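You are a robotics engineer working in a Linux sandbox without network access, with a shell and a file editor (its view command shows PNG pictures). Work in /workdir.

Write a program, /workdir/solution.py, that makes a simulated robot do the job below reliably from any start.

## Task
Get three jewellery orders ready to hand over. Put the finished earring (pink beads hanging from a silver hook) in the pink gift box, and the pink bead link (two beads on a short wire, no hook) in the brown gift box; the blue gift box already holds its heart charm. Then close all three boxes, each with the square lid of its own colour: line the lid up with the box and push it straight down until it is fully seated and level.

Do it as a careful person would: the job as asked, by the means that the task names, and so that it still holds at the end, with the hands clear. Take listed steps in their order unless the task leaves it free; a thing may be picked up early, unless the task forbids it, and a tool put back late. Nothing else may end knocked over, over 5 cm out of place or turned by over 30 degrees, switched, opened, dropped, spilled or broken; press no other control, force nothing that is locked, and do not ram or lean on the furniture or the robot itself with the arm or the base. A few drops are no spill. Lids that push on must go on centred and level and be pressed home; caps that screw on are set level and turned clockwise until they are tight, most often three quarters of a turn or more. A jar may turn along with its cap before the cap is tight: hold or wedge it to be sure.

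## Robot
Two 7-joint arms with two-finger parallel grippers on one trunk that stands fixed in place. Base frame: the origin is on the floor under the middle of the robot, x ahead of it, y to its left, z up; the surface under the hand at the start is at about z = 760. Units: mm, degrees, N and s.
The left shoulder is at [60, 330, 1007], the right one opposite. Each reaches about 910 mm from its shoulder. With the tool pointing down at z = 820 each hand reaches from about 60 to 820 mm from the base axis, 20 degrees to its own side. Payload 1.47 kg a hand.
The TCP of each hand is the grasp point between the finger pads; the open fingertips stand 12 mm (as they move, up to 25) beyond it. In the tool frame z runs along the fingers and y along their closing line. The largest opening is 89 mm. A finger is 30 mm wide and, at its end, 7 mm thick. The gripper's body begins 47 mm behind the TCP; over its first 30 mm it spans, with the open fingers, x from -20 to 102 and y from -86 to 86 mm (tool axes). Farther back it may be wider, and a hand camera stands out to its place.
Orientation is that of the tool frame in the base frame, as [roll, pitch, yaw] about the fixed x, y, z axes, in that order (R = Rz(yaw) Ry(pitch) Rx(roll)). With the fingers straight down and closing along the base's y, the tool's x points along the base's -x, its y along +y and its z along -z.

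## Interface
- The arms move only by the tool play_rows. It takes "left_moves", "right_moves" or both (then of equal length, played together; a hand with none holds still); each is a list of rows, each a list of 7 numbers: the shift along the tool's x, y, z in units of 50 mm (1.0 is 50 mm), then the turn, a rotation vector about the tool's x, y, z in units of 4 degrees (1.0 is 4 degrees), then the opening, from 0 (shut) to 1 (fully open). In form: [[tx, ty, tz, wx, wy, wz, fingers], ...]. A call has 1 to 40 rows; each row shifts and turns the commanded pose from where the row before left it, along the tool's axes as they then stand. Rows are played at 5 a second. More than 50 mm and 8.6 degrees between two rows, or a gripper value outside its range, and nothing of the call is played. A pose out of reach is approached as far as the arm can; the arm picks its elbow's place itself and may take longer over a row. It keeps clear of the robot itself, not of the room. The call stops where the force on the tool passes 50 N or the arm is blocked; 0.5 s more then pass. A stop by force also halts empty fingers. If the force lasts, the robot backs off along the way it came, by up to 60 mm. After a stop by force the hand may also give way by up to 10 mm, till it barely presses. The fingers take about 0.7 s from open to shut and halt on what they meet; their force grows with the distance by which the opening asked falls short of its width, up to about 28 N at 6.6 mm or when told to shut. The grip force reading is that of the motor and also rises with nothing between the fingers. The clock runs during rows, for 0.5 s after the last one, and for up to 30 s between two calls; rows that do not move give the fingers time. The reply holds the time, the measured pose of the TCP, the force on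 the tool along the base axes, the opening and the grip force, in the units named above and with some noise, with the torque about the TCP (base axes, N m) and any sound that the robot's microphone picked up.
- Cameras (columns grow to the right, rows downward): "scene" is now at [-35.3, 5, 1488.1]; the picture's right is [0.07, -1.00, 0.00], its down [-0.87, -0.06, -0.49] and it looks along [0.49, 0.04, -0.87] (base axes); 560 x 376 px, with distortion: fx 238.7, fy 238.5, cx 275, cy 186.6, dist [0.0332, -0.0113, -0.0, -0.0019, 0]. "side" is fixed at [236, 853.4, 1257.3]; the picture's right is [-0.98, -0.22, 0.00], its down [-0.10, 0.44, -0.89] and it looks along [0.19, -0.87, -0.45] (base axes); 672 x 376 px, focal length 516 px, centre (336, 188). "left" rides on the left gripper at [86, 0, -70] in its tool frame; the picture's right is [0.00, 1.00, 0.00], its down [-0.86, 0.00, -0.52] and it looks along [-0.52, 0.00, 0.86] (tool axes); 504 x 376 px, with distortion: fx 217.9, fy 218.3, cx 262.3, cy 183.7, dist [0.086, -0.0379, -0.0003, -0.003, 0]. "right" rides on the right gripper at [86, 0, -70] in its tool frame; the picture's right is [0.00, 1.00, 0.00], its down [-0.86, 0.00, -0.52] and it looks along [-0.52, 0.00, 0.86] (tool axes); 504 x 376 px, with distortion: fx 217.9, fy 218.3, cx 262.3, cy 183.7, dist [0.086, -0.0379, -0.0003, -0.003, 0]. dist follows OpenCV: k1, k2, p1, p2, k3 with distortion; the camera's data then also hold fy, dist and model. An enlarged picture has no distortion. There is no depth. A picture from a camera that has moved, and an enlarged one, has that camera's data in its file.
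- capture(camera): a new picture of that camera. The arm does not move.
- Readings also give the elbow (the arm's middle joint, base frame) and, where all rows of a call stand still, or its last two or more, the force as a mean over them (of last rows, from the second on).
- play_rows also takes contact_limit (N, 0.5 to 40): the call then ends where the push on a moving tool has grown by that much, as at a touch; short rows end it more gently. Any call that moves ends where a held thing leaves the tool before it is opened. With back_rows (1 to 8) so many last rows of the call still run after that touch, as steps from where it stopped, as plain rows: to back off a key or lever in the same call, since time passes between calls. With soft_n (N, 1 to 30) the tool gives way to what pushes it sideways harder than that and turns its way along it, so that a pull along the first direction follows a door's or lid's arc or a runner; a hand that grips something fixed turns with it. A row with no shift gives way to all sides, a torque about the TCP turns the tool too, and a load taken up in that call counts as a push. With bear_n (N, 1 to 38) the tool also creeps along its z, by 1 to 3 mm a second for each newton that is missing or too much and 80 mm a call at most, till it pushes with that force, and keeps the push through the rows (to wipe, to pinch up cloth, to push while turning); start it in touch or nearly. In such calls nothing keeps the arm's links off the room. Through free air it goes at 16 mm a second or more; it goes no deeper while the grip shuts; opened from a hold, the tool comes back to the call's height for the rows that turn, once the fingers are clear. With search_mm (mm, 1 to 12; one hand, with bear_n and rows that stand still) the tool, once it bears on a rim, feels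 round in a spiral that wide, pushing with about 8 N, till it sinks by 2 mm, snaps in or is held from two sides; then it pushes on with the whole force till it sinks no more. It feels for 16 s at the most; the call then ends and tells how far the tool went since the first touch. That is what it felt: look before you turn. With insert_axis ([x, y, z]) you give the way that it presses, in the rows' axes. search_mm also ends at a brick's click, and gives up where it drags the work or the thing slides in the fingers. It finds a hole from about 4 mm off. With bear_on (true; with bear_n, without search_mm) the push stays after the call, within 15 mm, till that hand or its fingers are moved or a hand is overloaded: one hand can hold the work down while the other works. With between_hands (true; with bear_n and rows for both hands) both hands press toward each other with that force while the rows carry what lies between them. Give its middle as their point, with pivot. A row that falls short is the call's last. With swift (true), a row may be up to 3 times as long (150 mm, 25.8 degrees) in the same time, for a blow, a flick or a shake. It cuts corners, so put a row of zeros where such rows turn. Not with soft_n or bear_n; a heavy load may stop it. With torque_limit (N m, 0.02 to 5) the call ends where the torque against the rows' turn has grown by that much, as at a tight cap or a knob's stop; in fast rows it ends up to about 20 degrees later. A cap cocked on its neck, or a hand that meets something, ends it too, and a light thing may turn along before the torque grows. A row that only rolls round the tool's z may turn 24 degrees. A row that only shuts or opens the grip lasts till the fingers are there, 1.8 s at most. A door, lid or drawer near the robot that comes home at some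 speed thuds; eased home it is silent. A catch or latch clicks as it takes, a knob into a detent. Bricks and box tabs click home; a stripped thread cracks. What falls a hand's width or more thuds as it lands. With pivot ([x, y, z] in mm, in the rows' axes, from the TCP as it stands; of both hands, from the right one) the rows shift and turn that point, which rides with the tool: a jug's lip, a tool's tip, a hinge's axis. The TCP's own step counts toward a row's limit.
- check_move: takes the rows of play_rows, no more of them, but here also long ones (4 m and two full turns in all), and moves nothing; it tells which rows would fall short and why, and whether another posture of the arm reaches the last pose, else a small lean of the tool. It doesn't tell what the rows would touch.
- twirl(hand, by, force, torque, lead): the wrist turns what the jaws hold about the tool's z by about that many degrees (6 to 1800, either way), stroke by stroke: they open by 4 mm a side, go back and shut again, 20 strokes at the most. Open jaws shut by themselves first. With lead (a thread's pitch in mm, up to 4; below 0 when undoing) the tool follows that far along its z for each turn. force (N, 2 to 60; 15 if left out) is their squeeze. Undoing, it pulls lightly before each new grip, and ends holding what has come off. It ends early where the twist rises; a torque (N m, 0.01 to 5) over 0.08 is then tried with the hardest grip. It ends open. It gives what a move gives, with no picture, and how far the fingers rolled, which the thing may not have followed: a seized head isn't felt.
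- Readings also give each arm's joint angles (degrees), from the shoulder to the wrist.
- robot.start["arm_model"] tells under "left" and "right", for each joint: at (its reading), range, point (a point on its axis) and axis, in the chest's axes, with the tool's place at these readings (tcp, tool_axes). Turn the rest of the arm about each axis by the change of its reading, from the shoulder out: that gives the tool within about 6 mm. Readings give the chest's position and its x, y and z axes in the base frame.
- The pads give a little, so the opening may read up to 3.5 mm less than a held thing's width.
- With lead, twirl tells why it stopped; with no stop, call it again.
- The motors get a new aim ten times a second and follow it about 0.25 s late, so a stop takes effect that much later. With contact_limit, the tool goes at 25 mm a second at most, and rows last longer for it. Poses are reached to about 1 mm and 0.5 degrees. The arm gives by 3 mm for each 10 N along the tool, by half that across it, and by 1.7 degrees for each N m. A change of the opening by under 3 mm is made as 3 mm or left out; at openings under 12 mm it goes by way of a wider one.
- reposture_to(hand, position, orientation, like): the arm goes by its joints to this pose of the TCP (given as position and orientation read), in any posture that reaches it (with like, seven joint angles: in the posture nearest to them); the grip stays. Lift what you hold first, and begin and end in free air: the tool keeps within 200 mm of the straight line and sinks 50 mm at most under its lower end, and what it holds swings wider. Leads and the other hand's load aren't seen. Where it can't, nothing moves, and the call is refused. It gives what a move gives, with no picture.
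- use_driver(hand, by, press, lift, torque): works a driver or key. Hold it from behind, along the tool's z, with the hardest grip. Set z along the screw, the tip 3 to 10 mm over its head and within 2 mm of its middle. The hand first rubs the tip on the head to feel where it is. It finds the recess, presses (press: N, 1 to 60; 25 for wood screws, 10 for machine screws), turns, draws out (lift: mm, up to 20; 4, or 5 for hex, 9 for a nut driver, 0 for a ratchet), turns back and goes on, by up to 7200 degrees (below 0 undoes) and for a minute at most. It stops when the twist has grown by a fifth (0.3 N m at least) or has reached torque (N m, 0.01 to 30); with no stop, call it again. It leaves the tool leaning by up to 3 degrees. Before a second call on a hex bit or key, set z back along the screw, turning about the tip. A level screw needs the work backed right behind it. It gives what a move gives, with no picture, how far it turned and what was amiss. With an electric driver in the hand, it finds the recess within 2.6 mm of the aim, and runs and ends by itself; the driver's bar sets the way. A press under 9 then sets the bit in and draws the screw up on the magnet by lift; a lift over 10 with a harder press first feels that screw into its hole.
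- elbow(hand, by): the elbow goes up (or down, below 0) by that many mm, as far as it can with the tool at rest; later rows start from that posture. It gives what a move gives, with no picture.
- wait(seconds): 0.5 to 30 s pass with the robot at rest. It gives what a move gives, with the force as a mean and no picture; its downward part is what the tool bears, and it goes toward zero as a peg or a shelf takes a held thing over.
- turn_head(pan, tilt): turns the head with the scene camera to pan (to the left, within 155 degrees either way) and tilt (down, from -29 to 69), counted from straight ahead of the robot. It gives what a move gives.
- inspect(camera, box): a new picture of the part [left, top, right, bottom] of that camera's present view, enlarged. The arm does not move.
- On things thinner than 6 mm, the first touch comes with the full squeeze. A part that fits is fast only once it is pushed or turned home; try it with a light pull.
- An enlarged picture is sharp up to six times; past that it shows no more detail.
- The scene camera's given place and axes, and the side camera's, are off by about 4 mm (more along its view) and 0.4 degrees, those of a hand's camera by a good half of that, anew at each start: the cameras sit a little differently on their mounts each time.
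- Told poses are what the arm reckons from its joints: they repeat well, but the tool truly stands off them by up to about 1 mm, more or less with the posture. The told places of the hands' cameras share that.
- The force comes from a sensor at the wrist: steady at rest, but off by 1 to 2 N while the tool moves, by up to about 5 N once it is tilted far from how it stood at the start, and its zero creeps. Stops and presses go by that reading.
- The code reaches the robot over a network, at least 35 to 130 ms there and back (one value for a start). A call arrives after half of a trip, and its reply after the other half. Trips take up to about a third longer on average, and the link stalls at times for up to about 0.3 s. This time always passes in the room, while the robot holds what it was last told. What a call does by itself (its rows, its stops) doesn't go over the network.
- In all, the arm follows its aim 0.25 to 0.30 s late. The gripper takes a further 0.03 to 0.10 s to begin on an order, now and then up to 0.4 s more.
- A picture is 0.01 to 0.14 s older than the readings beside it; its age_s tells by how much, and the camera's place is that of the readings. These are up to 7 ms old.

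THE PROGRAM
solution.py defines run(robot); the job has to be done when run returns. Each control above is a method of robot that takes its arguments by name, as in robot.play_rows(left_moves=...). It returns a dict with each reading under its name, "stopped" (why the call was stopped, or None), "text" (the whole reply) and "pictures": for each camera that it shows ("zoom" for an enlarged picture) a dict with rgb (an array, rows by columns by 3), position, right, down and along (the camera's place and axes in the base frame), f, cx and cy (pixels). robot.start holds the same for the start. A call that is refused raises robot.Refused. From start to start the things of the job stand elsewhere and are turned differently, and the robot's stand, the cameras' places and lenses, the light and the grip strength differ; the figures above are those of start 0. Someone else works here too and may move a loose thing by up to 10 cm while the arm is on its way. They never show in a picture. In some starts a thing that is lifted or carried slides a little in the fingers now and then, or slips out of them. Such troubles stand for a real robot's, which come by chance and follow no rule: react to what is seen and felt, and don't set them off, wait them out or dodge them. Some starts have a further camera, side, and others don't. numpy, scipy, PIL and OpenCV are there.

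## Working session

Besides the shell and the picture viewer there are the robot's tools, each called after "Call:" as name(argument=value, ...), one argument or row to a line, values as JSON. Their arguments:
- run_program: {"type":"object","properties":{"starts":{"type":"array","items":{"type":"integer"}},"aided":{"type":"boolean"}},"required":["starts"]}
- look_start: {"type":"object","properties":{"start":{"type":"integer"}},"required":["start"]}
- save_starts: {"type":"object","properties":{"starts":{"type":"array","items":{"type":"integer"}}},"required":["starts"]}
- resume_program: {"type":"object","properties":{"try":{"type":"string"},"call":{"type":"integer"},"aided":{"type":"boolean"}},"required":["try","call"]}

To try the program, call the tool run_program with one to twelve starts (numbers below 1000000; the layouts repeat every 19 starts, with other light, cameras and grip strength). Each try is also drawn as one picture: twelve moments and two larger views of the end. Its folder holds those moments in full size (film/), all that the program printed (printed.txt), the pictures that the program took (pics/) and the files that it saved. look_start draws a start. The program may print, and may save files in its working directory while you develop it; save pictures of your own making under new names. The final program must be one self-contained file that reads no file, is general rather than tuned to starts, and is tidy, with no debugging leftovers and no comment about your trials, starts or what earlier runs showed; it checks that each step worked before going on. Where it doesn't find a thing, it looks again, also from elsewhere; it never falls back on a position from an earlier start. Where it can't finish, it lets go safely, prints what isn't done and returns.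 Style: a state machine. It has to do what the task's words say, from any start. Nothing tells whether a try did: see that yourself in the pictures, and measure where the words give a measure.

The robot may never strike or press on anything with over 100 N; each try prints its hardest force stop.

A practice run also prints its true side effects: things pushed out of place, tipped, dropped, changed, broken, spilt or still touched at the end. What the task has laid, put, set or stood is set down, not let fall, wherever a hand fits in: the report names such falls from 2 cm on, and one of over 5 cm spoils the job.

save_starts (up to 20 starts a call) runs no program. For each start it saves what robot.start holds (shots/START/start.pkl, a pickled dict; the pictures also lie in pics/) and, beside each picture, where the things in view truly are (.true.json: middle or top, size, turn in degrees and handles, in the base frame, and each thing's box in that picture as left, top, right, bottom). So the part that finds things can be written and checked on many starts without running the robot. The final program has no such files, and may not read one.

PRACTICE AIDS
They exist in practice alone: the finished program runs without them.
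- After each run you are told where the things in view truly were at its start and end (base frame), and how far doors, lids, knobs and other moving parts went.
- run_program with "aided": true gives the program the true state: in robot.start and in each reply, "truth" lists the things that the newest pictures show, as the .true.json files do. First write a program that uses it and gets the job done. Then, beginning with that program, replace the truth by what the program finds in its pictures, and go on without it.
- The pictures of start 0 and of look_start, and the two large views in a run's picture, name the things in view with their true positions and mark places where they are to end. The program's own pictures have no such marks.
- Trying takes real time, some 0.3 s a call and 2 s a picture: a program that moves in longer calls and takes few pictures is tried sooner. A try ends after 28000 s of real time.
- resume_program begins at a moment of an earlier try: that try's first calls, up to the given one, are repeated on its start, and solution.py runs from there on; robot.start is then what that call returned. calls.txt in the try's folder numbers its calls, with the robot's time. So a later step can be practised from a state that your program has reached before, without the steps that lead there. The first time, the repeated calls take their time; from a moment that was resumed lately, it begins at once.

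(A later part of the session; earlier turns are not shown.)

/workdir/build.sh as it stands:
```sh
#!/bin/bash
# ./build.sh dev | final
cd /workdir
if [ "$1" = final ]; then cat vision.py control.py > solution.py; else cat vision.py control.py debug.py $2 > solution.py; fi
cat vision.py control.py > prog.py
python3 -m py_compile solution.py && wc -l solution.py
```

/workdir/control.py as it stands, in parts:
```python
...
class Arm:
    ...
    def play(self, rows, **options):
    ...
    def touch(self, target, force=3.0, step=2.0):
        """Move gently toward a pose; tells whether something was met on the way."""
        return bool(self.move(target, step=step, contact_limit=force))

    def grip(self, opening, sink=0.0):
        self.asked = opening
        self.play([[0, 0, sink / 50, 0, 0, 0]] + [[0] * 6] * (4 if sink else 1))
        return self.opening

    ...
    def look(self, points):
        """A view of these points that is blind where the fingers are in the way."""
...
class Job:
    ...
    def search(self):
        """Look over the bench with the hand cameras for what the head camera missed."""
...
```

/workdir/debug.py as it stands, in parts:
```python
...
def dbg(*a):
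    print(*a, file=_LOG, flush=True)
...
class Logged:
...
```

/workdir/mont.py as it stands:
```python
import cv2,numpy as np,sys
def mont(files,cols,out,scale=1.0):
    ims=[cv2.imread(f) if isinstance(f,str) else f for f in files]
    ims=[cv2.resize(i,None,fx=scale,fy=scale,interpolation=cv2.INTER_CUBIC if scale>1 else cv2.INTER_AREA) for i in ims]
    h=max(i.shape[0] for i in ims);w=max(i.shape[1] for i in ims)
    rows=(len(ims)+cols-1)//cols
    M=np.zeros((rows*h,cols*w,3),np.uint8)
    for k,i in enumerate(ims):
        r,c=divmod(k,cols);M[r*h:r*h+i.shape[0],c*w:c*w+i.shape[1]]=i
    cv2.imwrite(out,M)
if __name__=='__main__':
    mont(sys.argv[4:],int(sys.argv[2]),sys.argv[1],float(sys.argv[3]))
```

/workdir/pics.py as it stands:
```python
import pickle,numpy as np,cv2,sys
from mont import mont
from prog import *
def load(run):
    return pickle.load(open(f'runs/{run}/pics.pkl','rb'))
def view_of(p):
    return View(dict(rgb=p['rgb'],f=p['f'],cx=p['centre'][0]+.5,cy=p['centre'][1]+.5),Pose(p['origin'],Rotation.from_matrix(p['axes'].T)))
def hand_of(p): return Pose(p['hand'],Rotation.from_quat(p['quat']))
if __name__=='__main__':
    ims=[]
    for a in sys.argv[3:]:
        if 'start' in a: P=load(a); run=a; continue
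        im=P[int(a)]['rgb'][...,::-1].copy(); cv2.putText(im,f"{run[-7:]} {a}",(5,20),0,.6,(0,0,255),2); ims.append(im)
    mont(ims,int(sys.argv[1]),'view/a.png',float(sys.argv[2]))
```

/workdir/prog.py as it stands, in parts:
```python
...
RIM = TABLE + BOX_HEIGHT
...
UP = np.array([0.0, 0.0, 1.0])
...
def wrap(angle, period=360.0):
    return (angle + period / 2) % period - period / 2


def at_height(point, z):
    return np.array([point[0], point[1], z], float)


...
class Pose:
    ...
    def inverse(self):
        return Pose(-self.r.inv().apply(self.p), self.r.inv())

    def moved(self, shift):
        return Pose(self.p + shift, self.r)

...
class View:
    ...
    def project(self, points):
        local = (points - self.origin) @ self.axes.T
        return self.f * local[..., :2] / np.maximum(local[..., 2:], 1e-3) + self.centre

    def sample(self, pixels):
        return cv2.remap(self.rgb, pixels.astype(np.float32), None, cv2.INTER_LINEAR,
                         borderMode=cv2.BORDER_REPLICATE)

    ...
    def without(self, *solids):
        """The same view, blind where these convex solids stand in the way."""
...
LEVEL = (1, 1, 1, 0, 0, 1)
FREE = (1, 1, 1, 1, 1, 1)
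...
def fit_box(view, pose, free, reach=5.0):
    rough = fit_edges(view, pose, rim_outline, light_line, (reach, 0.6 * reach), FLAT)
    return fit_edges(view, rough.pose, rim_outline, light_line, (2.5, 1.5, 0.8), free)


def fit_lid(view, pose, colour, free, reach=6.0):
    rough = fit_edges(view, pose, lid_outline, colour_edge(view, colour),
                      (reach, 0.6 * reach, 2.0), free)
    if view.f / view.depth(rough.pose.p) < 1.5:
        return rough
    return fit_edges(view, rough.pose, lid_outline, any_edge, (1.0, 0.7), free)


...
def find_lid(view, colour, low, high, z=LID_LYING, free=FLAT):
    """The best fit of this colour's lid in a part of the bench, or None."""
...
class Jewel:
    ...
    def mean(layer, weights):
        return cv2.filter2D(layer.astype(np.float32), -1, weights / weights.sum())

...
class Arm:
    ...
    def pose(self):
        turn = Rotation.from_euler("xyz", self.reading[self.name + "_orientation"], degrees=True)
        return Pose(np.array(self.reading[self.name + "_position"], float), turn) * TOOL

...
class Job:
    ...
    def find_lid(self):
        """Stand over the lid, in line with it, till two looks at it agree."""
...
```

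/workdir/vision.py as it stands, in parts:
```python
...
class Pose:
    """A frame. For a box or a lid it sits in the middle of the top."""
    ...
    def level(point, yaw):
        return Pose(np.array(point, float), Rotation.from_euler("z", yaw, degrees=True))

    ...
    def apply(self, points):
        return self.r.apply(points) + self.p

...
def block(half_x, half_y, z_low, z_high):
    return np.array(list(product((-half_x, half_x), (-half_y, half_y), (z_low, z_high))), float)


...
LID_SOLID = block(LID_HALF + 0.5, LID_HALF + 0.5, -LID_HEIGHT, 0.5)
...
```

```bash
cd /workdir && cat > lg.py <<'E'
import sys,re
# lg.py run from_regex [nth] [count]
run,pat=sys.argv[1:3]; nth=int(sys.argv[3]) if len(sys.argv)>3 else 0; n=int(sys.argv[4]) if len(sys.argv)>4 else 40
L=open(f'runs/{run}/log.txt').read().split('\n')
i=[k for k,l in enumerate(L) if re.search(pat,l)][nth]
for l in L[i:i+n]:
    l=re.sub(r'\s+',' ',l).replace(', ',',').replace('contact_limit','cl').replace(' play','')
    l=re.sub(r' j7=\S+','',l); l=re.sub(r'stopped in row (\d+) \(\w+ hand\): the force on the tool changed.*',r'TOUCH\1',l)
    if l.startswith(' pic') and '-p' not in sys.argv: continue
    print(l[:200])
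E
python3 lg.py 008_start0 "== put_jewel" 0 22; python3 lg.py 008_start0 "== align_lid" 0 52
```

```text
== put_jewel ['earring']
 28.8 r n=25 pos=[530.2,-88.2,857.6] rpy=[-0.4,0.1,-28.9] F=[0.2,-0.1,0.2] T=[0.0,0.04,0.01] op=6.4/27.4 
 sight_box 50 (488.81 -68.23 787.46 | 0.00 0.00 61.58)
 29.8 r n=1 pos=[524.0,-86.8,856.3] rpy=[0.3,-0.1,-28.4] F=[0.3,0.1,0.0] T=[0.0,0.05,0.01] op=6.4/27.1 
 sight_box 50 (488.66 -68.05 787.27 | 0.00 0.00 61.63)
 31.3 r n=4 pos=[479.5,-63.5,856.2] rpy=[-0.3,0.1,-28.4] F=[0.1,0.3,-0.2] T=[-0.04,0.03,0.0] op=6.4/27.8 
 34.5 r n=13 {'cl': 2.5} pos=[479.8,-63.8,793.8] rpy=[-0.3,0.1,-28.5] F=[-0.1,0.0,0.1] T=[0.0,0.0,0.01] op=6.4/27.6 
 35.2 r n=1 pos=[479.9,-62.9,793.0] rpy=[-0.3,0.1,-28.4] F=[0.0,0.2,0.1] T=[-0.02,0.0,0.02] op=6.4/27.0 
 36.0 r n=1 pos=[479.8,-63.1,790.5] rpy=[0.3,-0.1,-28.5] F=[0.0,0.1,0.0] T=[-0.02,0.03,0.01] op=6.4/26.9 
 36.8 r n=1 pos=[479.9,-63.3,789.3] rpy=[0.3,-0.1,-28.5] F=[0.0,0.1,0.1] T=[0.0,0.0,0.01] op=6.4/27.7 
 37.5 r n=1 pos=[480.1,-63.5,788.2] rpy=[0.3,-0.1,-28.5] F=[0.2,0.2,0.1] T=[-0.03,0.03,0.0] op=6.4/28.1 
 38.3 r n=1 pos=[480.2,-63.1,787.2] rpy=[0.3,0.0,-28.5] F=[-0.5,0.0,2.0] T=[-0.03,-0.08,0.0] op=6.4/27.9 
 39.0 r n=1 pos=[480.1,-63.0,787.0] rpy=[0.2,0.2,-28.5] F=[0.7,0.1,3.1] T=[-0.05,-0.1,0.02] op=6.4/27.6 
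 39.8 r n=1 pos=[480.3,-62.9,786.9] rpy=[0.2,0.1,-28.5] F=[-2.3,-1.2,6.2] T=[-0.04,-0.12,-0.01] op=6.4/27.3 
 40.6 r n=1 pos=[480.3,-62.9,786.9] rpy=[0.1,0.1,-28.5] F=[-1.8,-0.6,9.2] T=[-0.04,-0.03,-0.01] op=6.4/27.7 
 41.3 r n=1 pos=[480.3,-62.9,786.9] rpy=[0.1,0.2,-28.5] F=[-2.8,-1.2,11.3] T=[-0.05,-0.03,-0.01] op=6.4/27.9 
 42.1 r n=1 pos=[480.3,-62.9,786.9] rpy=[0.1,0.2,-28.5] F=[-4.5,-2.0,15.3] T=[-0.14,0.02,-0.03] op=6.4/27.4 
 42.9 r n=1 pos=[480.3,-62.9,786.9] rpy=[0.1,0.2,-28.5] F=[-3.8,-1.6,13.0] T=[-0.1,-0.04,-0.02] op=6.4/27.7 
 44.9 r n=2 pos=[479.9,-63.4,787.1] rpy=[0.1,0.2,-28.5] F=[-0.2,0.1,0.6] T=[-0.02,0.0,0.0] op=14.8/0.0 
== align_lid ['pink']
 105.1 r n=12 pos=[530.7,-88.5,821.2] rpy=[0.1,0.0,-28.9] F=[-0.1,-0.3,-0.4] T=[0.04,-0.03,0.0] op=72.8/15.4 
 sight_box 50 (488.70 -68.04 787.29 | 0.00 0.00 61.63)
 106.1 r n=1 pos=[523.5,-86.4,820.2] rpy=[0.1,0.1,-28.4] F=[0.1,0.0,0.2] T=[0.0,0.03,0.01] op=72.8/15.2 
 sight_box 50 (488.74 -67.86 787.27 | 0.00 0.00 61.59)
 fit_lid (524.43 -86.81 810.35 | 0.33 -0.92 -28.01) share 0.95 len 204
 fit_box (488.74 -67.86 787.27 | 0.00 0.00 -28.41) share 1.00 len 148
 gap 14 target (487.98 -67.46 823.13 | -0.44 0.81 -28.80) now off (40.29 0.54 -2.35 | 0.33 -0.92 0.40)
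 107.4 r n=3 pos=[487.9,-67.3,823.4] rpy=[0.0,-0.8,-28.9] F=[0.0,0.2,0.1] T=[-0.02,0.02,0.01] op=72.8/15.2 
 gap 9 target (487.98 -67.46 818.13 | -0.44 0.81 -28.80) now off (-0.22 0.06 5.27 | 0.44 -0.01 -0.10)
 108.2 r n=1 pos=[488.3,-67.8,818.4] rpy=[0.7,-1.1,-29.0] F=[0.2,0.3,0.2] T=[-0.05,0.04,0.01] op=72.8/15.5 
 gap 6 target (487.98 -67.46 815.13 | -0.44 0.81 -28.80) now off (0.40 -0.17 3.28 | -0.26 0.29 -0.19)
 109.0 r n=1 pos=[488.3,-66.5,815.2] rpy=[0.4,-0.6,-28.5] F=[0.2,0.1,0.1] T=[-0.01,0.04,0.0] op=72.8/15.4 
 gap 4 target (487.98 -67.46 813.13 | -0.44 0.81 -28.80) now off (-0.21 0.98 2.08 | 0.03 -0.22 0.30)
 109.7 r n=1 pos=[487.1,-67.8,812.9] rpy=[0.4,-0.6,-28.9] F=[0.1,0.3,-0.1] T=[-0.04,0.03,0.02] op=72.8/15.1 
 gap 2.5 target (487.98 -67.46 811.63 | -0.44 0.81 -28.80) now off (-0.63 -0.73 1.26 | 0.04 -0.21 -0.10)
 110.5 r n=1 pos=[488.9,-68.3,811.2] rpy=[0.6,-1.1,-29.0] F=[0.0,-0.1,-0.1] T=[0.02,0.02,0.0] op=72.8/15.2 
 gap 2.5 target (487.98 -67.46 811.63 | -0.44 0.81 -28.80) now off (1.21 -0.29 -0.41 | -0.16 0.29 -0.19)
 111.2 r n=1 pos=[487.8,-67.1,811.6] rpy=[0.4,-0.6,-28.4] F=[-0.1,-0.1,-0.2] T=[0.02,0.0,0.0] op=72.8/15.2 
 gap 2.5 target (487.98 -67.46 811.63 | -0.44 0.81 -28.80) now off (-0.33 0.23 -0.03 | 0.03 -0.22 0.40)
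 112.0 r n=1 pos=[487.7,-67.1,811.6] rpy=[0.4,-0.6,-29.0] F=[0.1,-0.1,0.0] T=[0.02,0.02,0.01] op=72.8/15.3 
 gap 2.5 target (487.98 -67.46 811.63 | -0.44 0.81 -28.80) now off (-0.42 0.18 -0.03 | 0.04 -0.21 -0.20)
 112.9 r n=1 pos=[488.3,-68.0,812.3] rpy=[0.2,-1.3,-29.0] F=[0.0,0.0,-0.1] T=[-0.01,0.01,0.0] op=72.8/15.0 
 box (488.74 -67.86 787.27 | 0.00 0.00 -28.41) in_hand (1.00 0.09 -9.85 | 0.43 -0.82 0.39)
== push_lid ['pink']
 gap -10.7 target (487.98 -67.46 798.43 | -0.44 0.81 -28.80) now off (0.34 -0.42 13.88 | 0.24 0.49 -0.19)
 113.7 r n=1 pos=[488.0,-68.0,810.9] rpy=[0.2,-1.3,-29.0] F=[0.1,0.0,0.2] T=[0.0,0.01,0.0] op=72.8/15.5 
 114.4 r n=1 pos=[488.3,-67.8,809.5] rpy=[0.2,-1.3,-29.0] F=[0.2,0.4,0.0] T=[-0.06,0.02,0.01] op=72.8/15.6 
 115.2 r n=1 pos=[488.0,-67.7,808.6] rpy=[0.2,-1.3,-29.0] F=[0.0,0.1,0.6] T=[-0.02,-0.01,0.01] op=72.8/15.4 
 116.0 r n=1 pos=[488.2,-67.6,808.3] rpy=[0.1,-1.2,-29.0] F=[-0.2,0.1,1.9] T=[-0.01,-0.08,0.0] op=72.8/15.7 
 116.9 r n=1 pos=[488.5,-67.6,808.0] rpy=[-0.1,-1.0,-29.0] F=[-0.1,-0.5,4.1] T=[-0.02,-0.12,-0.02] op=73.1/15.8 
 117.7 r n=1 pos=[488.6,-67.4,807.8] rpy=[-0.1,-0.9,-29.1] F=[-0.9,-0.8,5.7] T=[-0.05,-0.2,-0.04] op=73.1/15.5 
 118.4 r n=1 pos=[488.4,-67.0,807.2] rpy=[0.0,-1.0,-29.1] F=[-1.3,-0.8,7.0] T=[-0.06,-0.09,-0.03] op=73.1/15.8 
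 119.2 r n=1 pos=[488.5,-67.0,807.0] rpy=[-0.1,-1.1,-29.0] F=[-1.8,0.0,9.8] T=[-0.07,-0.05,-0.01] op=73.1/16.2 
 119.9 r n=1 pos=[488.7,-67.0,806.9] rpy=[-0.1,-1.1,-29.0] F=[-2.6,-0.2,12.2] T=[-0.11,0.04,0.0] op=73.1/16.3 
 120.7 r n=1 pos=[488.9,-67.0,806.7] rpy=[0.0,-1.2,-29.0] F=[-3.5,-0.6,14.0] T=[-0.07,0.07,-0.01] op=73.1/16.4 
 121.6 r n=1 pos=[489.4,-67.0,805.9] rpy=[0.0,-1.0,-28.9] F=[-1.2,-0.2,12.3] T=[0.0,0.13,-0.13] op=73.1/16.0 
 122.3 r n=1 pos=[489.6,-67.0,805.4] rpy=[0.0,-0.9,-28.8] F=[-2.2,-0.9,14.5] T=[-0.03,0.1,-0.05] op=73.1/16.2 
 123.1 r n=1 pos=[489.7,-67.0,803.8] rpy=[0.0,-0.9,-28.8] F=[-2.2,-1.0,14.7] T=[-0.03,0.12,-0.04] op=73.1/16.6 
 123.8 r n=1 pos=[490.0,-67.0,802.6] rpy=[0.0,-0.9,-28.7] F=[-2.3,-1.1,14.6] T=[-0.03,0.09,-0.02] op=73.1/17.0 
 125.8 r n=2 pos=[490.1,-67.3,803.2] rpy=[0.0,-0.9,-28.7] F=[0.2,0.0,0.1] T=[-0.01,0.04,0.01] op=79.2/0.1 
 127.2 r n=4 pos=[488.0,-67.0,836.6] rpy=[0.4,-0.6,-28.7] F=[0.1,-0.3,0.0] T=[0.05,0.03,0.01] op=79.2/0.0 
 128.0 r n=1 pos=[490.1,-67.8,845.4] rpy=[0.0,0.1,-28.7] F=[0.4,0.0,0.2] T=[0.0,0.07,0.0] op=79.2/0.1 
== press_lid ['pink']
 129.5 r n=2 pos=[490.2,-67.8,845.3] rpy=[0.0,0.1,-28.7] F=[-0.1,0.1,0.2] T=[-0.02,0.0,0.0] op=0.0/22.4 
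 130.3 r n=1 pos=[488.4,-67.8,826.0] rpy=[0.0,0.1,-28.7] F=[0.0,0.0,0.1] T=[0.0,0.02,0.01] op=0.0/22.0 
 133.2 r n=13 {'cl': 3.0} pos=[488.2,-68.2,812.2] rpy=[-0.1,0.1,-28.2] F=[0.5,0.0,0.8] T=[0.01,0.05,0.01] op=0.0/22.3 TOUCH12
 135.4 r n=8 {'bear_n': 20.0} pos=[490.7,-67.0,810.9] rpy=[-0.5,0.1,-28.2] F=[-4.0,-1.9,19.3] T=[-0.03,0.16,0.02] op=0.0/22.2 
 136.6 r n=3 pos=[486.8,-68.6,816.2] rpy=[0.2,0.1,-28.2] F=[0.3,0.0,0.3] T=[0.0,0.05,0.0] op=0.0/22.8 
 137.5 r n=2 pos=[488.6,-67.5,827.2] rpy=[0.2,0.1,-28.7] F=[0.3,0.3,0.1] T=[-0.03,0.06,-0.01] op=0.0/23.2 
```

```bash
cd /workdir && python3 lg.py 008_start0 "== align_lid" 2 52 | tail -38
```

```text
 207.3 l n=1 pos=[480.3,160.0,815.1] rpy=[0.2,-0.8,0.3] F=[-0.1,-0.4,-0.2] T=[0.05,-0.02,0.0] op=72.8/15.1 
 gap 4 target (479.40 159.82 813.80 | -0.51 0.93 -0.11) now off (0.88 0.17 1.31 | 0.31 -0.13 0.41)
 208.1 l n=1 pos=[479.3,159.7,814.5] rpy=[0.7,-1.3,-0.3] F=[0.1,-0.4,-0.2] T=[0.05,0.01,0.01] op=72.8/15.4 
 gap 2.5 target (479.40 159.82 812.30 | -0.51 0.93 -0.11) now off (-0.13 -0.14 2.19 | -0.18 0.38 -0.19)
 208.9 l n=1 pos=[479.3,159.5,812.2] rpy=[0.7,-0.7,-0.3] F=[0.2,-0.3,0.4] T=[0.04,0.03,0.0] op=72.8/15.6 
 gap 2.5 target (479.40 159.82 812.30 | -0.51 0.93 -0.11) now off (-0.09 -0.32 -0.11 | -0.18 -0.22 -0.19)
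 209.6 l n=1 pos=[479.1,159.5,811.9] rpy=[0.2,-0.8,-0.3] F=[-0.2,0.0,0.3] T=[0.0,-0.03,0.02] op=72.8/15.6 
 gap 2.5 target (479.40 159.82 812.30 | -0.51 0.93 -0.11) now off (-0.29 -0.32 -0.41 | 0.32 -0.12 -0.19)
 210.4 l n=1 pos=[479.2,160.5,812.7] rpy=[0.7,-1.3,0.2] F=[-0.4,-0.2,-0.1] T=[0.04,-0.05,0.01] op=72.8/15.6 
 gap 2.5 target (479.40 159.82 812.30 | -0.51 0.93 -0.11) now off (-0.20 0.67 0.40 | -0.19 0.37 0.31)
 211.1 l n=1 pos=[479.8,159.0,812.5] rpy=[0.4,-0.8,-0.1] F=[0.0,-0.7,0.2] T=[0.1,0.0,0.01] op=72.8/15.0 
 box (480.21 159.76 786.80 | 0.00 0.00 -0.05) in_hand (0.99 0.04 -10.99 | 0.51 -0.93 0.06)
== push_lid ['blue']
 gap -10.7 target (479.40 159.82 799.10 | -0.51 0.93 -0.11) now off (0.19 -0.94 13.39 | 0.11 -0.13 0.01)
 211.9 l n=1 pos=[479.7,159.4,811.1] rpy=[0.4,-0.8,-0.1] F=[0.0,-0.3,-0.1] T=[0.06,0.0,0.0] op=72.8/14.9 
 212.7 l n=1 pos=[479.5,159.5,809.7] rpy=[0.4,-0.8,-0.1] F=[0.2,-0.5,-0.1] T=[0.09,0.03,0.01] op=72.8/14.8 
 213.4 l n=1 pos=[479.6,159.5,808.9] rpy=[0.4,-0.8,-0.1] F=[0.2,-0.4,0.2] T=[0.08,0.04,0.01] op=72.8/16.1 
 214.2 l n=1 pos=[479.9,159.4,808.8] rpy=[0.4,-0.6,-0.1] F=[-0.1,0.1,1.9] T=[0.03,-0.06,0.02] op=72.8/15.1 
 214.9 l n=1 pos=[479.9,159.2,808.0] rpy=[0.2,-0.5,-0.1] F=[-0.3,-0.1,3.7] T=[0.18,-0.08,0.02] op=73.1/16.2 
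 215.7 l n=1 pos=[480.1,159.1,807.7] rpy=[0.1,-0.4,-0.1] F=[-1.6,-0.1,6.0] T=[0.28,-0.12,0.07] op=73.1/15.4 
 216.5 l n=1 pos=[480.1,159.0,807.5] rpy=[0.0,-0.3,-0.1] F=[-1.1,-0.1,7.4] T=[0.33,-0.14,0.05] op=73.1/15.7 
 217.2 l n=1 pos=[480.5,158.9,806.9] rpy=[-0.1,-0.4,-0.1] F=[-1.2,0.1,8.8] T=[0.38,-0.08,0.04] op=73.1/15.8 
 218.0 l n=1 pos=[480.6,159.0,806.4] rpy=[-0.1,-0.4,-0.1] F=[-1.2,0.3,8.9] T=[0.36,-0.08,0.04] op=73.1/16.0 
 218.8 l n=1 pos=[480.6,159.5,805.0] rpy=[-0.1,-0.4,-0.1] F=[-1.4,-0.3,9.7] T=[0.4,-0.07,0.02] op=73.1/15.9 
 219.5 l n=1 pos=[480.9,159.2,803.7] rpy=[-0.1,-0.4,-0.1] F=[-1.7,-0.2,10.3] T=[0.39,-0.05,0.06] op=73.7/16.4 
 220.3 l n=1 pos=[480.9,159.1,803.4] rpy=[-0.1,-0.3,-0.1] F=[-0.6,-0.4,10.2] T=[0.4,-0.07,0.04] op=73.7/16.2 
 221.1 l n=1 pos=[480.9,159.4,802.9] rpy=[-0.1,-0.3,-0.1] F=[-0.7,-0.3,10.5] T=[0.41,-0.05,0.03] op=73.7/16.2 
 221.8 l n=1 pos=[481.3,158.9,801.1] rpy=[-0.1,-0.3,-0.1] F=[-1.1,-0.8,11.2] T=[0.5,0.09,0.05] op=73.7/17.2 
 223.6 l n=2 pos=[481.0,159.0,801.6] rpy=[-0.2,-0.3,-0.2] F=[0.0,-0.2,0.4] T=[0.02,0.0,0.01] op=78.9/0.1 
 225.0 l n=4 pos=[480.2,159.6,838.6] rpy=[0.4,-0.6,-0.1] F=[0.3,-0.1,0.2] T=[0.02,0.05,0.01] op=78.9/0.0 
 225.7 l n=1 pos=[480.4,159.8,845.5] rpy=[0.4,0.0,-0.1] F=[-0.2,-0.2,0.0] T=[0.03,-0.04,0.01] op=78.9/0.0 
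== press_lid ['blue']
 227.3 l n=2 pos=[480.3,159.8,845.4] rpy=[0.4,0.3,-0.1] F=[0.0,-0.2,0.0] T=[0.04,0.0,0.02] op=0.0/22.2 
 228.1 l n=1 pos=[480.2,159.4,826.3] rpy=[-0.1,-0.1,-0.1] F=[0.1,-0.4,-0.4] T=[0.04,0.02,0.02] op=0.0/22.3 
 230.2 l n=13 {'cl': 3.0} pos=[480.3,159.4,817.3] rpy=[-0.1,-0.1,-0.1] F=[0.0,-0.2,0.9] T=[0.04,0.0,0.02] op=0.0/22.0 TOUCH8
 232.4 l n=8 {'bear_n': 20.0} pos=[482.9,158.3,815.8] rpy=[0.0,0.2,-0.1] F=[-5.2,1.6,20.1] T=[0.18,0.21,0.01] op=0.0/22.3 
 233.3 l n=2 pos=[478.8,160.3,817.1] rpy=[0.1,0.0,-0.1] F=[0.6,-0.4,2.2] T=[0.05,-0.03,0.01] op=0.0/22.3 
 234.4 l n=2 pos=[479.1,160.3,825.5] rpy=[-0.3,-0.2,-0.1] F=[0.0,0.0,0.0] T=[0.03,0.03,0.02] op=0.0/22.6 
```

```bash
cd /workdir && cat > lp.py <<'E'
import sys,re,numpy as np
# compact view of lid pushes
for run in sys.argv[1:]:
    L=open(f'runs/{run}/log.txt').read().split('\n'); on=False
    for l in L:
        if 'in_hand' in l and 'None' not in l: last=l
        if l.startswith('== push_lid'): on=True; print('\n'+run,l,last.strip()); continue
        if l.startswith('== check_lid') or l.startswith('== recover'): on=False
        if 'fit_lid' in l and not on and prev.strip().startswith('pic') and 'check_lid' in prev: print('\n',l)
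        prev=l
        if on:
            if 'gap' in l: print(l.strip())
            m=re.search(r'pos=\[(.*?)\].*F=\[(.*?)\] T=\[(.*?)\] op=(\S+)/',l)
            if m:
                p,F,T=[np.array(eval(m.group(i))) for i in (1,2,3)]
                if F[2]>1.5 or 'stopped' in l: print(f"z{p[2]} F{F[2]} c({-T[1]/max(F[2],1)*1e3:.0f},{T[0]/max(F[2],1)*1e3:.0f}) w{m.group(4)}",end='; ')
E
python3 lp.py 008_start0 008_start3
```

```text
008_start0 == push_lid ['pink'] box (488.74 -67.86 787.27 | 0.00 0.00 -28.41) in_hand (1.00 0.09 -9.85 | 0.43 -0.82 0.39)
gap -10.7 target (487.98 -67.46 798.43 | -0.44 0.81 -28.80) now off (0.34 -0.42 13.88 | 0.24 0.49 -0.19)
z808.3 F1.9 c(42,-5) w72.8; z808.0 F4.1 c(29,-5) w73.1; z807.8 F5.7 c(35,-9) w73.1; z807.2 F7.0 c(13,-9) w73.1; z807.0 F9.8 c(5,-7) w73.1; z806.9 F12.2 c(-3,-9) w73.1; z806.7 F14.0 c(-5,-5) w73.1; z805.9 F12.3 c(-11,0) w73.1; z805.4 F14.5 c(-7,-2) w73.1; z803.8 F14.7 c(-8,-2) w73.1; z802.6 F14.6 c(-6,-2) w73.1; z812.2 F0.8 c(-50,10) w0.0; z810.9 F19.3 c(-8,-2) w0.0; 
     fit_lid (490.05 -66.52 789.10 | -0.02 0.37 -27.99) share 1.00 len 288

008_start0 == push_lid ['brown'] box (344.40 -21.47 787.17 | 0.00 0.00 20.70) in_hand (0.77 0.03 -9.45 | -0.04 -1.30 -0.22)
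gap -10.7 target (343.90 -21.70 797.93 | 0.05 1.30 20.93) now off (-0.71 -0.26 12.86 | 0.05 -0.10 0.17)
z807.7 F1.7 c(35,-35) w72.8; z807.4 F3.2 c(31,-12) w72.8; z807.4 F5.6 c(25,-18) w73.1; z806.7 F8.6 c(15,-12) w73.1; z806.5 F10.2 c(9,-13) w73.1; z806.3 F12.3 c(2,-8) w73.1; z795.9 F2.1 c(-62,29) w74.5; z795.6 F5.0 c(-38,-2) w74.5; z811.9 F1.1 c(-27,-18) w0.0; z810.9 F19.4 c(-7,-8) w0.0; 
     fit_lid (344.04 -21.92 788.86 | -0.13 0.03 21.04) share 0.99 len 285

008_start0 == push_lid ['blue'] box (480.21 159.76 786.80 | 0.00 0.00 -0.05) in_hand (0.99 0.04 -10.99 | 0.51 -0.93 0.06)
gap -10.7 target (479.40 159.82 799.10 | -0.51 0.93 -0.11) now off (0.19 -0.94 13.39 | 0.11 -0.13 0.01)
z808.8 F1.9 c(32,16) w72.8; z808.0 F3.7 c(22,49) w73.1; z807.7 F6.0 c(20,47) w73.1; z807.5 F7.4 c(19,45) w73.1; z806.9 F8.8 c(9,43) w73.1; z806.4 F8.9 c(9,40) w73.1; z805.0 F9.7 c(7,41) w73.1; z803.7 F10.3 c(5,38) w73.7; z803.4 F10.2 c(7,39) w73.7; z802.9 F10.5 c(5,39) w73.7; z801.1 F11.2 c(-8,45) w73.7; z817.3 F0.9 c(-0,40) w0.0; z815.8 F20.1 c(-10,9) w0.0; z817.1 F2.2 c(14,23) w0.0; 
     fit_lid (479.96 157.78 788.79 | 4.92 -1.28 0.60) share 0.48 len 138

008_start3 == push_lid ['pink'] box (474.12 102.97 787.00 | 0.00 0.00 -79.10) in_hand (1.44 -0.17 -10.53 | 0.06 -0.75 -0.43)
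gap -10.7 target (474.05 104.28 798.85 | -0.06 0.75 -78.68) now off (0.67 -0.33 13.06 | 0.16 0.25 0.08)
z808.6 F2.0 c(-10,-30) w73.1; z808.3 F3.6 c(-17,-31) w73.1; z807.8 F4.6 c(-24,-30) w73.1; z807.5 F7.0 c(-31,-16) w73.1; z806.8 F7.0 c(-24,-10) w73.1; z806.2 F7.0 c(-21,-13) w73.1; z805.3 F7.5 c(-27,-13) w73.1; z804.4 F7.7 c(-36,-18) w73.5; z803.5 F8.2 c(-30,-18) w73.5; z802.4 F8.1 c(-27,-12) w73.5; z800.0 F7.1 c(-27,-20) w73.8; z817.8 F0.8 c(30,0) w0.0; z816.5 F18.8 c(-4,-4) w0.0; z817.3 F3.9 c(10,-5) w0.0; 
008_start3 == push_lid ['brown'] box (448.76 -135.74 787.02 | 0.00 0.00 -30.92) in_hand (1.45 -0.01 -10.63 | -0.20 -0.76 -0.09)
gap -10.7 target (447.62 -135.09 798.97 | 0.20 0.76 -30.83) now off (0.01 0.86 14.23 | -0.10 -0.06 -0.37)
z808.5 F1.6 c(75,-19) w73.1; z808.2 F4.1 c(39,-29) w73.1; z808.1 F4.1 c(41,-37) w73.1; z807.7 F7.6 c(12,-21) w73.1; z807.4 F9.2 c(5,-15) w73.1; z806.2 F7.0 c(-19,-27) w73.1; z804.7 F8.0 c(-16,-30) w73.1; z804.0 F8.0 c(-16,-26) w73.5; z802.8 F8.7 c(-14,-30) w73.5; z801.6 F8.6 c(-20,-23) w73.5; z799.5 F7.0 c(-1,-37) w73.8; z817.8 F1.2 c(83,17) w0.0; z816.0 F19.1 c(-0,-5) w0.0; z817.3 F2.5 c(-4,12) w0.0; 
     fit_lid (448.14 -134.33 793.88 | -8.65 0.31 -30.89) share 0.99 len 286

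008_start3 == push_lid ['blue'] box (579.65 158.60 787.21 | 0.00 0.00 89.87) in_hand (1.04 -0.07 -11.03 | 0.49 -0.55 -0.25)
gap -10.7 target (579.49 157.66 799.55 | -0.48 0.55 90.12) now off (-0.19 -0.33 13.55 | -0.32 0.15 -0.12)
z809.2 F2.1 c(-5,67) w73.1; z808.7 F4.2 c(-19,52) w73.1; z808.3 F5.8 c(-16,41) w73.1; z808.2 F7.3 c(-19,27) w73.1; z808.1 F8.8 c(-16,19) w73.1; z807.8 F10.7 c(-10,12) w73.1; z807.2 F11.9 c(-6,8) w73.1; z806.8 F11.6 c(-7,10) w73.1; z805.5 F11.7 c(-10,10) w73.1; z804.8 F11.9 c(-7,8) w73.1; z803.4 F11.9 c(-8,7) w73.1; z812.1 F0.7 c(50,90) w0.0; z810.8 F21.3 c(-6,8) w0.0; 
     fit_lid (580.56 159.01 789.11 | 0.06 0.44 89.86) share 1.00 len 288
```

```bash
cd /workdir
grep -n "mount" runs/008_start0/log.txt; python3 lg.py 008_start0 "== find_lid" 0 14; grep -n "" runs/008_start0/calls.txt | sed -n 66,84p | cut -c1-150
```

```text
10:    mount right True [-88.33   1.17  70.96]
63:    mount left True [-83.05  -2.3   70.02]
== find_lid ['pink']
 87.8 l n=3 pos=[399.7,-1.2,930.8] rpy=[0.2,0.0,20.7] F=[-0.1,0.5,-0.1] T=[-0.06,-0.03,-0.02] op=88.7/0.0 
 89.7 l n=6 pos=[360.0,199.3,1000.4] rpy=[0.0,0.1,20.7] F=[0.4,-0.4,-0.4] T=[0.06,0.05,0.0] op=88.7/0.0 
 91.2 repo l n=0 pos=[299.5,500.5,1059.5] rpy=[0.2,-0.2,45.0] F=[0.1,-0.2,0.2] T=[0.03,0.0,-0.01] op=88.7/0.0 
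 93.8 r n=10 pos=[435.5,-323.1,834.8] rpy=[0.3,-0.3,-69.0] F=[0.0,0.1,0.0] T=[-0.02,0.02,0.0] op=88.7/0.0 
 94.7 r n=1 pos=[430.3,-323.6,823.2] rpy=[-0.2,0.4,-69.0] F=[0.0,0.0,0.1] T=[-0.01,0.02,0.0] op=88.7/0.0 
 lid (429.45 -323.25 773.02 | 0.00 0.00 -68.54)
== pick_lid ['pink']
 96.0 r n=2 pos=[430.2,-323.6,823.2] rpy=[-0.2,0.4,-68.5] F=[-0.1,0.2,0.4] T=[-0.03,0.0,0.0] op=80.9/0.1 
 96.7 r n=1 pos=[428.6,-323.1,816.9] rpy=[-0.2,0.1,-68.6] F=[0.0,0.2,-0.2] T=[-0.04,0.01,0.0] op=80.9/0.2 
 98.3 r n=5 {'cl': 3.0} pos=[429.7,-323.6,796.2] rpy=[0.3,-0.2,-68.7] F=[0.2,-0.1,0.1] T=[0.02,0.03,0.02] op=80.9/0.0 
 99.8 r n=5 {'cl': 3.0} pos=[429.8,-323.4,781.3] rpy=[-0.2,0.0,-68.7] F=[0.6,0.1,-0.2] T=[-0.03,0.09,0.0] op=80.9/0.1 
66:66 79.7 s play_rows
67:67 80.5 s play_rows
68:68 81.2 s play_rows
69:69 82.0 s play_rows
70:70 82.0 s inspect
71:71 82.8 s play_rows
72:72 84.0 s play_rows
73:73 85.5 s play_rows
74:74 86.5 s play_rows
75:75 86.6 s inspect
76:76 87.8 s play_rows
77:77 89.7 s play_rows
78:78 91.2 s reposture_to
79:79 93.8 s play_rows
80:80 93.8 s inspect
81:81 94.7 s play_rows
82:82 94.7 s inspect
83:83 96.0 s play_rows
84:84 96.7 s play_rows
```

```bash
cd /workdir && cat > exp_head.py <<'E'


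def resumed(robot, mounts):
    r = Logged(robot)
    st = dict(robot.start); st["pictures"] = {h: robot.capture(camera=h)["pictures"][h] for h in ("left", "right")}
    r.start = st
    job = Job(r)
    for arm in job.arms:
        if arm.name in mounts:
            arm.mount = Pose(np.array(mounts[arm.name]), arm.mount.r); arm.calibrated = True
        arm.asked = arm.opening
    return job
def run(robot):
    try:
        experiment(robot)
    finally:
        pickle.dump(_PICS, open("pics.pkl", "wb"))
E
cat > exp1.py <<'E'
def experiment(robot):
    job = resumed(robot, {"right": [-88.33, 1.17, 70.96]}); arm = job.arms[1]
    lid = Pose.level([429.45, -323.25, 773.0], -68.54)
    def snap():
        arm.look(lid.apply(LID_SOLID)); arm.look(lid.apply(block(12, 12, -12, 0) + [-30, 33, 0]))
    snap()
    for w in (75.0, 74.3, 73.6, 73.0, 72.3, 71.0, 68.5, 65):
        arm.grip(81); arm.grip(w); arm.play([[0] * 6] * 3); dbg("asked", w)
        if w in (73.6, 72.3, 68.5): snap()
    arm.grip(81)
E
cat exp_head.py exp1.py > e.py && ./build.sh dev e.py
```

```text
1261 solution.py
```

Call:
resume_program(
  try="runs/008_start0",
  call=86,
)

```text
start 0: the program ran to its end; ended at 132 s after 35 calls; force stops 0; side effects: none; picture: runs/009_start0/film.png
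truly, at the start (base frame, mm): gift box middle [344.0, -22.0, 773.0], turned -69.0 degrees; gift box middle [488.0, -68.0, 773.0], turned 152.0 degrees; gift box lid middle [429.0, -323.0, 766.0], turned 111.0 degrees; gift box lid middle [345.0, -160.0, 766.0], turned 160.0 degrees; gift box lid middle [360.0, 162.0, 766.0], turned 70.0 degrees; gift box middle [480.0, 160.0, 773.0], turned -90.0 degrees; heart charm middle [489.0, 160.0, 762.0], turned -90.0 degrees; bead drop middle [529.0, -296.0, 763.0], turned to -60.6 degrees (shut -125.0, open 125.0); sorting dish middle [650.0, -150.0, 772.0], turned -90.0 degrees; round-nose pliers handle middle [582.0, -5.0, 766.0], turned to -0.0 degrees (shut 0.0, open 15.0); round-nose pliers middle [607.0, -2.0, 766.0], turned -90.0 degrees; steel bangle middle [700.0, -235.0, 762.0], turned -90.0 degrees; brass bangle middle [670.0, -320.0, 762.0], turned -90.0 degrees; sponge middle [630.0, -430.0, 776.0]; sorting dish middle [630.0, 430.0, 772.0], turned -90.0 degrees
truly, at the end (base frame, mm): gift box middle [344.0, -22.0, 773.0], turned -69.0 degrees; gift box middle [488.0, -68.0, 773.0], turned 152.0 degrees; gift box lid middle [430.0, -324.0, 766.0], turned 111.0 degrees; gift box lid middle [345.0, -160.0, 766.0], turned 160.0 degrees; gift box lid middle [360.0, 162.0, 766.0], turned 70.0 degrees; gift box middle [480.0, 160.0, 773.0], turned -90.0 degrees; sponge middle [630.0, -430.0, 776.0]; brass bangle middle [670.0, -320.0, 762.0], turned -90.0 degrees; sorting dish middle [650.0, -150.0, 772.0], turned -90.0 degrees; steel bangle middle [700.0, -235.0, 762.0], turned -90.0 degrees; water jug middle [680.0, -575.0, 832.0], turned -70.0 degrees; round-nose pliers handle middle [582.0, -5.0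, 766.0], turned to -0.0 degrees (shut 0.0, open 15.0); round-nose pliers middle [607.0, -2.0, 766.0], turned -90.0 degrees; kitchen scale tare button middle [574.0, 665.0, 779.0], slid to -0.0 (shut 0.0, open 2.0); sorting dish middle [630.0, 430.0, 772.0], turned -90.0 degrees
truly, parts that move: bead drop turns from -125 (shut) to 125 (open) degrees: -60.6 at the start, -66.9 to -60.6 on the way, -63.8 at the end; round-nose pliers handle turns from 0 (shut) to 15 (open) degrees: -0 at the start, -0 to -0 on the way, -0 at the end; kitchen scale tare button slides from 0 (shut) to 2 (open) mm: -0 at the start, -0 to -0 on the way, -0 at the end; cleaner time key slides from 0 (shut) to 2 (open) mm: -0 at the start, -0 to -0 on the way, -0 at the end; flat-nose pliers handle turns from 0 (shut) to 24 (open) degrees: -0 at the start, -0 to -0 on the way, -0 at the end
```

```bash
cd /workdir && grep -B1 asked runs/009_start0/log.txt | grep -o "op=[^ ]*\|asked.*" | paste - - ; python3 pics.py 2 1.2 009_start0 1 3 5 7
```

```text
op=74.8/0.1	asked 75.0
op=74.8/0.1	asked 74.3
op=74.5/1.4	asked 73.6
op=73.9/1.1	asked 73.0
op=73.1/2.6	asked 72.3
op=72.8/4.8	asked 71.0
op=72.5/12.8	asked 68.5
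op=70.8/24.2	asked 65
```

View /workdir/view/a.png

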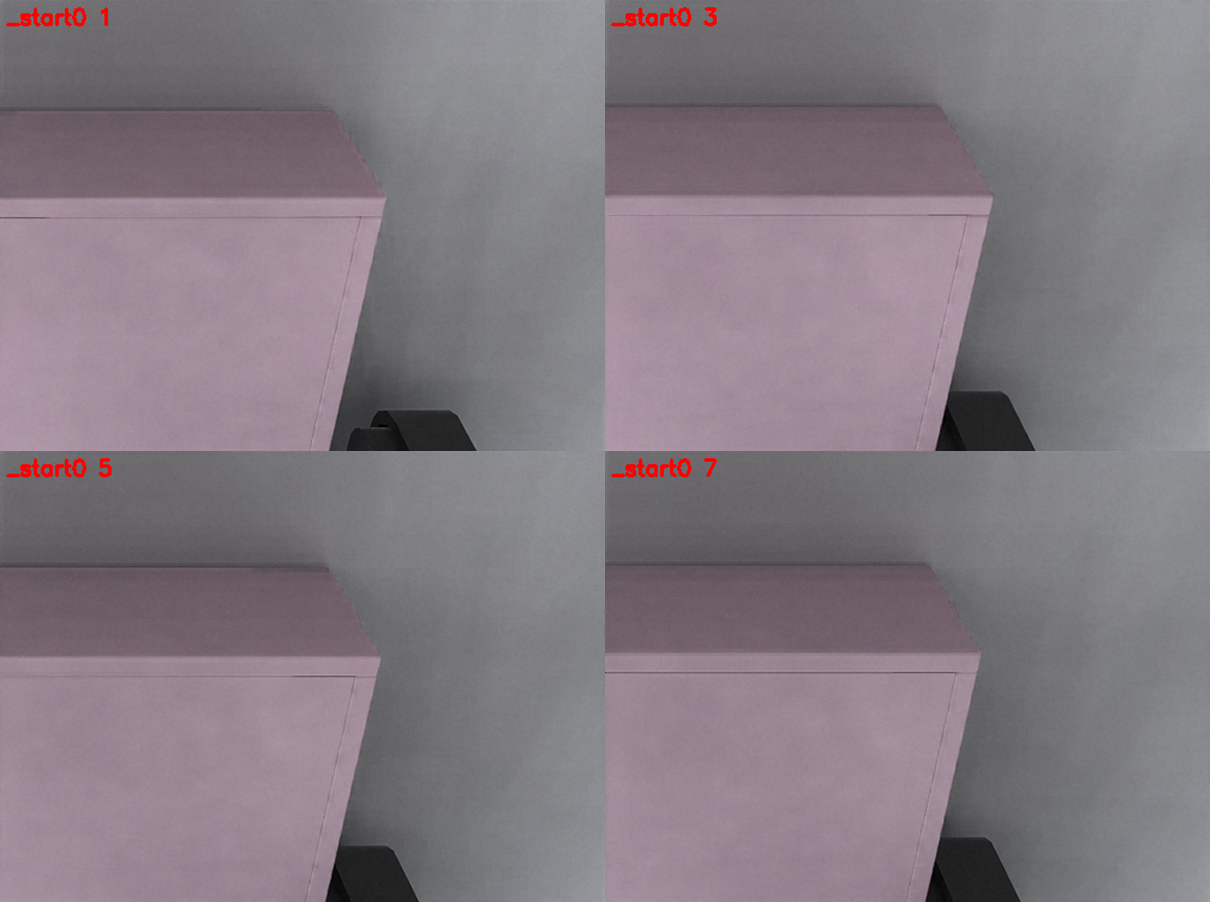

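```bash
cd /workdir
cat > t12.py <<'E'
import prog,sys
from pics import *
import debug_fmt
def f(p): e=p.r.as_euler('xyz',degrees=True); return "(%.2f %.2f %.2f | %.2f %.2f %.2f)"%(*p.p,*e)
prog.LID_HALF=float(sys.argv[1]); prog.LID_HEIGHT=float(sys.argv[2]); prog.BOX_HALF=float(sys.argv[3])
for run in ('008_start0','008_start3'):
    P=load(run); cols=iter(['pink','brown','blue']*2); prev=None
    for k,p in enumerate(P):
        nxt=P[k+1]['names'] if k+1<len(P) else []
        v=view_of(p);H=hand_of(p)
        if 'sight_lid' in p['names'] and 'align_lid' in nxt:
            c=next(cols); r=prog.find_lid(v,c,H.p-70,H.p+70,free=LEVEL); r2=prog.fit_lid(v,r.pose,c,FREE,2)
            print(run,c,'table z %.2f'%r.pose.p[2],'free',f(Pose.level(r.pose.p,H.yaw).inverse()*Pose(r2.pose.p,r2.pose.r*Rotation.from_euler('z',wrap(H.yaw-r2.pose.yaw,90)-(H.yaw-r2.pose.yaw),degrees=True).inv()))[-18:],end='')
        if 'align_lid' in p['names'] and 'align_lid' not in nxt:
            r=prog.fit_lid(v,H.moved(-10*UP),c,FREE)
            b=prog.fit_box(v.without(r.pose.apply(LID_SOLID)),Pose.level(at_height(H.apply([-40,0,0]),RIM),H.yaw),LEVEL)
            print(' hand',f(H.inverse()*r.pose),'%.2f box z %.2f'%(r.share,b.pose.p[2]))
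E
sed -i '/debug_fmt/d' t12.py; python3 t12.py 37.25 12 35; python3 t12.py 37.25 11.5 35 | cut -c1-150;  python3 lg.py 008_start0 "== pick_lid" 0 7 | tail -3
```

```text
008_start0 pink table z 772.22 free  | 0.16 0.16 0.50) hand (1.74 0.04 -10.68 | 0.14 -1.10 0.07) 0.92 box z 786.66
008_start0 brown table z 772.02 free | 0.15 0.03 -0.33) hand (1.42 0.02 -10.12 | -0.06 -1.45 -0.25) 0.86 box z 786.56
008_start0 blue table z 771.73 free | -0.12 0.06 0.36) hand (1.62 0.06 -11.71 | 0.68 -1.11 0.23) 0.88 box z 786.18
008_start3 pink table z 772.10 free | -0.12 0.48 0.01) hand (2.13 -0.06 -11.25 | 0.44 -0.92 -0.06) 0.92 box z 786.40
008_start3 brown table z 772.45 free  | 0.04 0.33 0.18) hand (2.11 -0.02 -11.32 | -0.15 -0.91 -0.03) 0.94 box z 786.42
008_start3 blue table z 772.06 free  | 0.02 0.39 0.05) hand (1.74 -0.06 -11.87 | 0.40 -0.77 -0.34) 0.92 box z 786.56
008_start0 pink table z 772.28 free | 0.17 -0.04 0.52) hand (1.64 0.00 -10.86 | 0.03 -1.50 -0.02) 0.88 box z 786.66
008_start0 brown table z 772.11 free  0.19 -0.20 -0.31) hand (1.37 0.06 -10.40 | -0.01 -1.93 -0.22) 0.84 box z 786.56
008_start0 blue table z 771.80 free  -0.15 -0.13 0.35) hand (1.57 0.01 -11.99 | 0.54 -1.60 0.11) 0.85 box z 786.18
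008_start3 pink table z 772.14 free | -0.12 0.28 0.01) hand (1.93 -0.06 -11.29 | 0.46 -1.19 -0.04) 0.90 box z 786.40
008_start3 brown table z 772.52 free | -0.01 0.13 0.17) hand (2.00 -0.04 -11.49 | -0.13 -1.30 0.01) 0.91 box z 786.42
008_start3 blue table z 772.15 free | -0.02 0.20 0.03) hand (1.55 -0.03 -11.90 | 0.28 -1.04 -0.45) 0.87 box z 786.56
 99.8 r n=5 {'cl': 3.0} pos=[429.8,-323.4,781.3] rpy=[-0.2,0.0,-68.7] F=[0.6,0.1,-0.2] T=[-0.03,0.09,0.0] op=80.9/0.1 
 101.0 r n=2 pos=[429.9,-323.2,781.5] rpy=[-0.1,0.0,-68.7] F=[0.1,0.0,0.9] T=[0.0,0.04,0.0] op=72.8/14.9 
 102.2 r n=3 pos=[429.5,-322.2,795.9] rpy=[-0.1,0.0,-68.6] F=[-0.1,0.1,0.0] T=[-0.01,0.02,0.02] op=72.8/15.9 
```

```bash
cd /workdir && cat > t13.py <<'E'
import prog,sys
from pics import *
def f(p): e=p.r.as_euler('xyz',degrees=True); return "(%.2f %.2f %.2f | %.2f %.2f %.2f)"%(*p.p,*e)
prog.LID_HALF=37.25
# per-edge offsets of the gripped lid against the un-gripped fit (run 009: lid stays on the table)
P=load('009_start0'); v0=view_of(P[0]); L0=prog.fit_lid(v0,Pose.level([429.45,-323.25,772.2],-68.54),'pink',LEVEL).pose
print(f(L0))
for k in (0,2,4,6):
    v=view_of(P[k]); out=[]
    h=37.25
    for name,e in dict(near_low=((-h,-30,-12),(-h,30,-12),(-1,0,0)),far=((h,-30,0),(h,30,0),(1,0,0)),
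        Ln=((-35,h,0),(-20,h,0),(0,1,0)),Rn=((-35,-h,0),(-20,-h,0),(0,-1,0)),Lm=((-10,h,0),(10,h,0),(0,1,0)),Rm=((-10,-h,0),(10,-h,0),(0,-1,0)),Lf=((20,h,0),(35,h,0),(0,1,0)),Rf=((20,-h,0),(35,-h,0),(0,-1,0))).items():
        e=np.array(e,float); ax=int(np.argmax(np.abs(e[2])))
        pts=np.linspace(e[0],e[1],25); offs=np.arange(-2.5,2.5,0.05)
        prof=v.sample(v.project(L0.apply((pts[:,None]+offs[:,None]*e[2]).reshape(-1,3))).reshape(25,-1,2)).mean(0)
        g=np.linalg.norm(ndimage.gaussian_filter1d(prof,4,axis=0,order=1),axis=1); out.append('%s %.2f'%(name,offs[np.argmax(g)]))
    print(P[k]['opening'],out)
E
python3 t13.py; python3 - <<'E'
import sys; sys.path.insert(0,'/workdir')
import os; os.chdir('/workdir')
from pics import *
P=load('008_start0'); print([(k,p['names'][2]) for k,p in enumerate(P)][:34])
E
```

```text
(429.36 -324.17 772.74 | 0.00 0.00 -68.52)
80.9 ['near_low -0.05', 'far -0.00', 'Ln -0.00', 'Rn -0.05', 'Lm -0.00', 'Rm 0.30', 'Lf 0.15', 'Rf -0.05']
74.5 ['near_low -0.15', 'far -0.55', 'Ln 0.30', 'Rn -0.65', 'Lm 0.25', 'Rm -0.70', 'Lf 0.40', 'Rf -0.65']
73.1 ['near_low -0.60', 'far 0.55', 'Ln -0.05', 'Rn -1.05', 'Lm -0.10', 'Rm -1.10', 'Lf 0.05', 'Rf -1.05']
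72.5 ['near_low -0.50', 'far 0.05', 'Ln -0.45', 'Rn -2.05', 'Lm -0.60', 'Rm -2.20', 'Lf -0.35', 'Rf -2.00']
[(0, 'look'), (1, 'nearest_jewel'), (2, 'nearest_jewel'), (3, '_sight_box'), (4, '_sight_box'), (5, 'g'), (6, 'g'), (7, 'look'), (8, 'nearest_jewel'), (9, 'nearest_jewel'), (10, '_sight_box'), (11, '_sight_box'), (12, 'g'), (13, 'g'), (14, 'sight_lid'), (15, 'sight_lid'), (16, '_sight_box'), (17, '_sight_box'), (18, 'g'), (19, 'sight_lid'), (20, 'sight_lid'), (21, '_sight_box'), (22, '_sight_box'), (23, 'g'), (24, 'sight_lid'), (25, 'sight_lid'), (26, '_sight_box'), (27, '_sight_box'), (28, 'g'), (29, 'search'), (30, 'search'), (31, 'search'), (32, 'search'), (33, 'search')]
```

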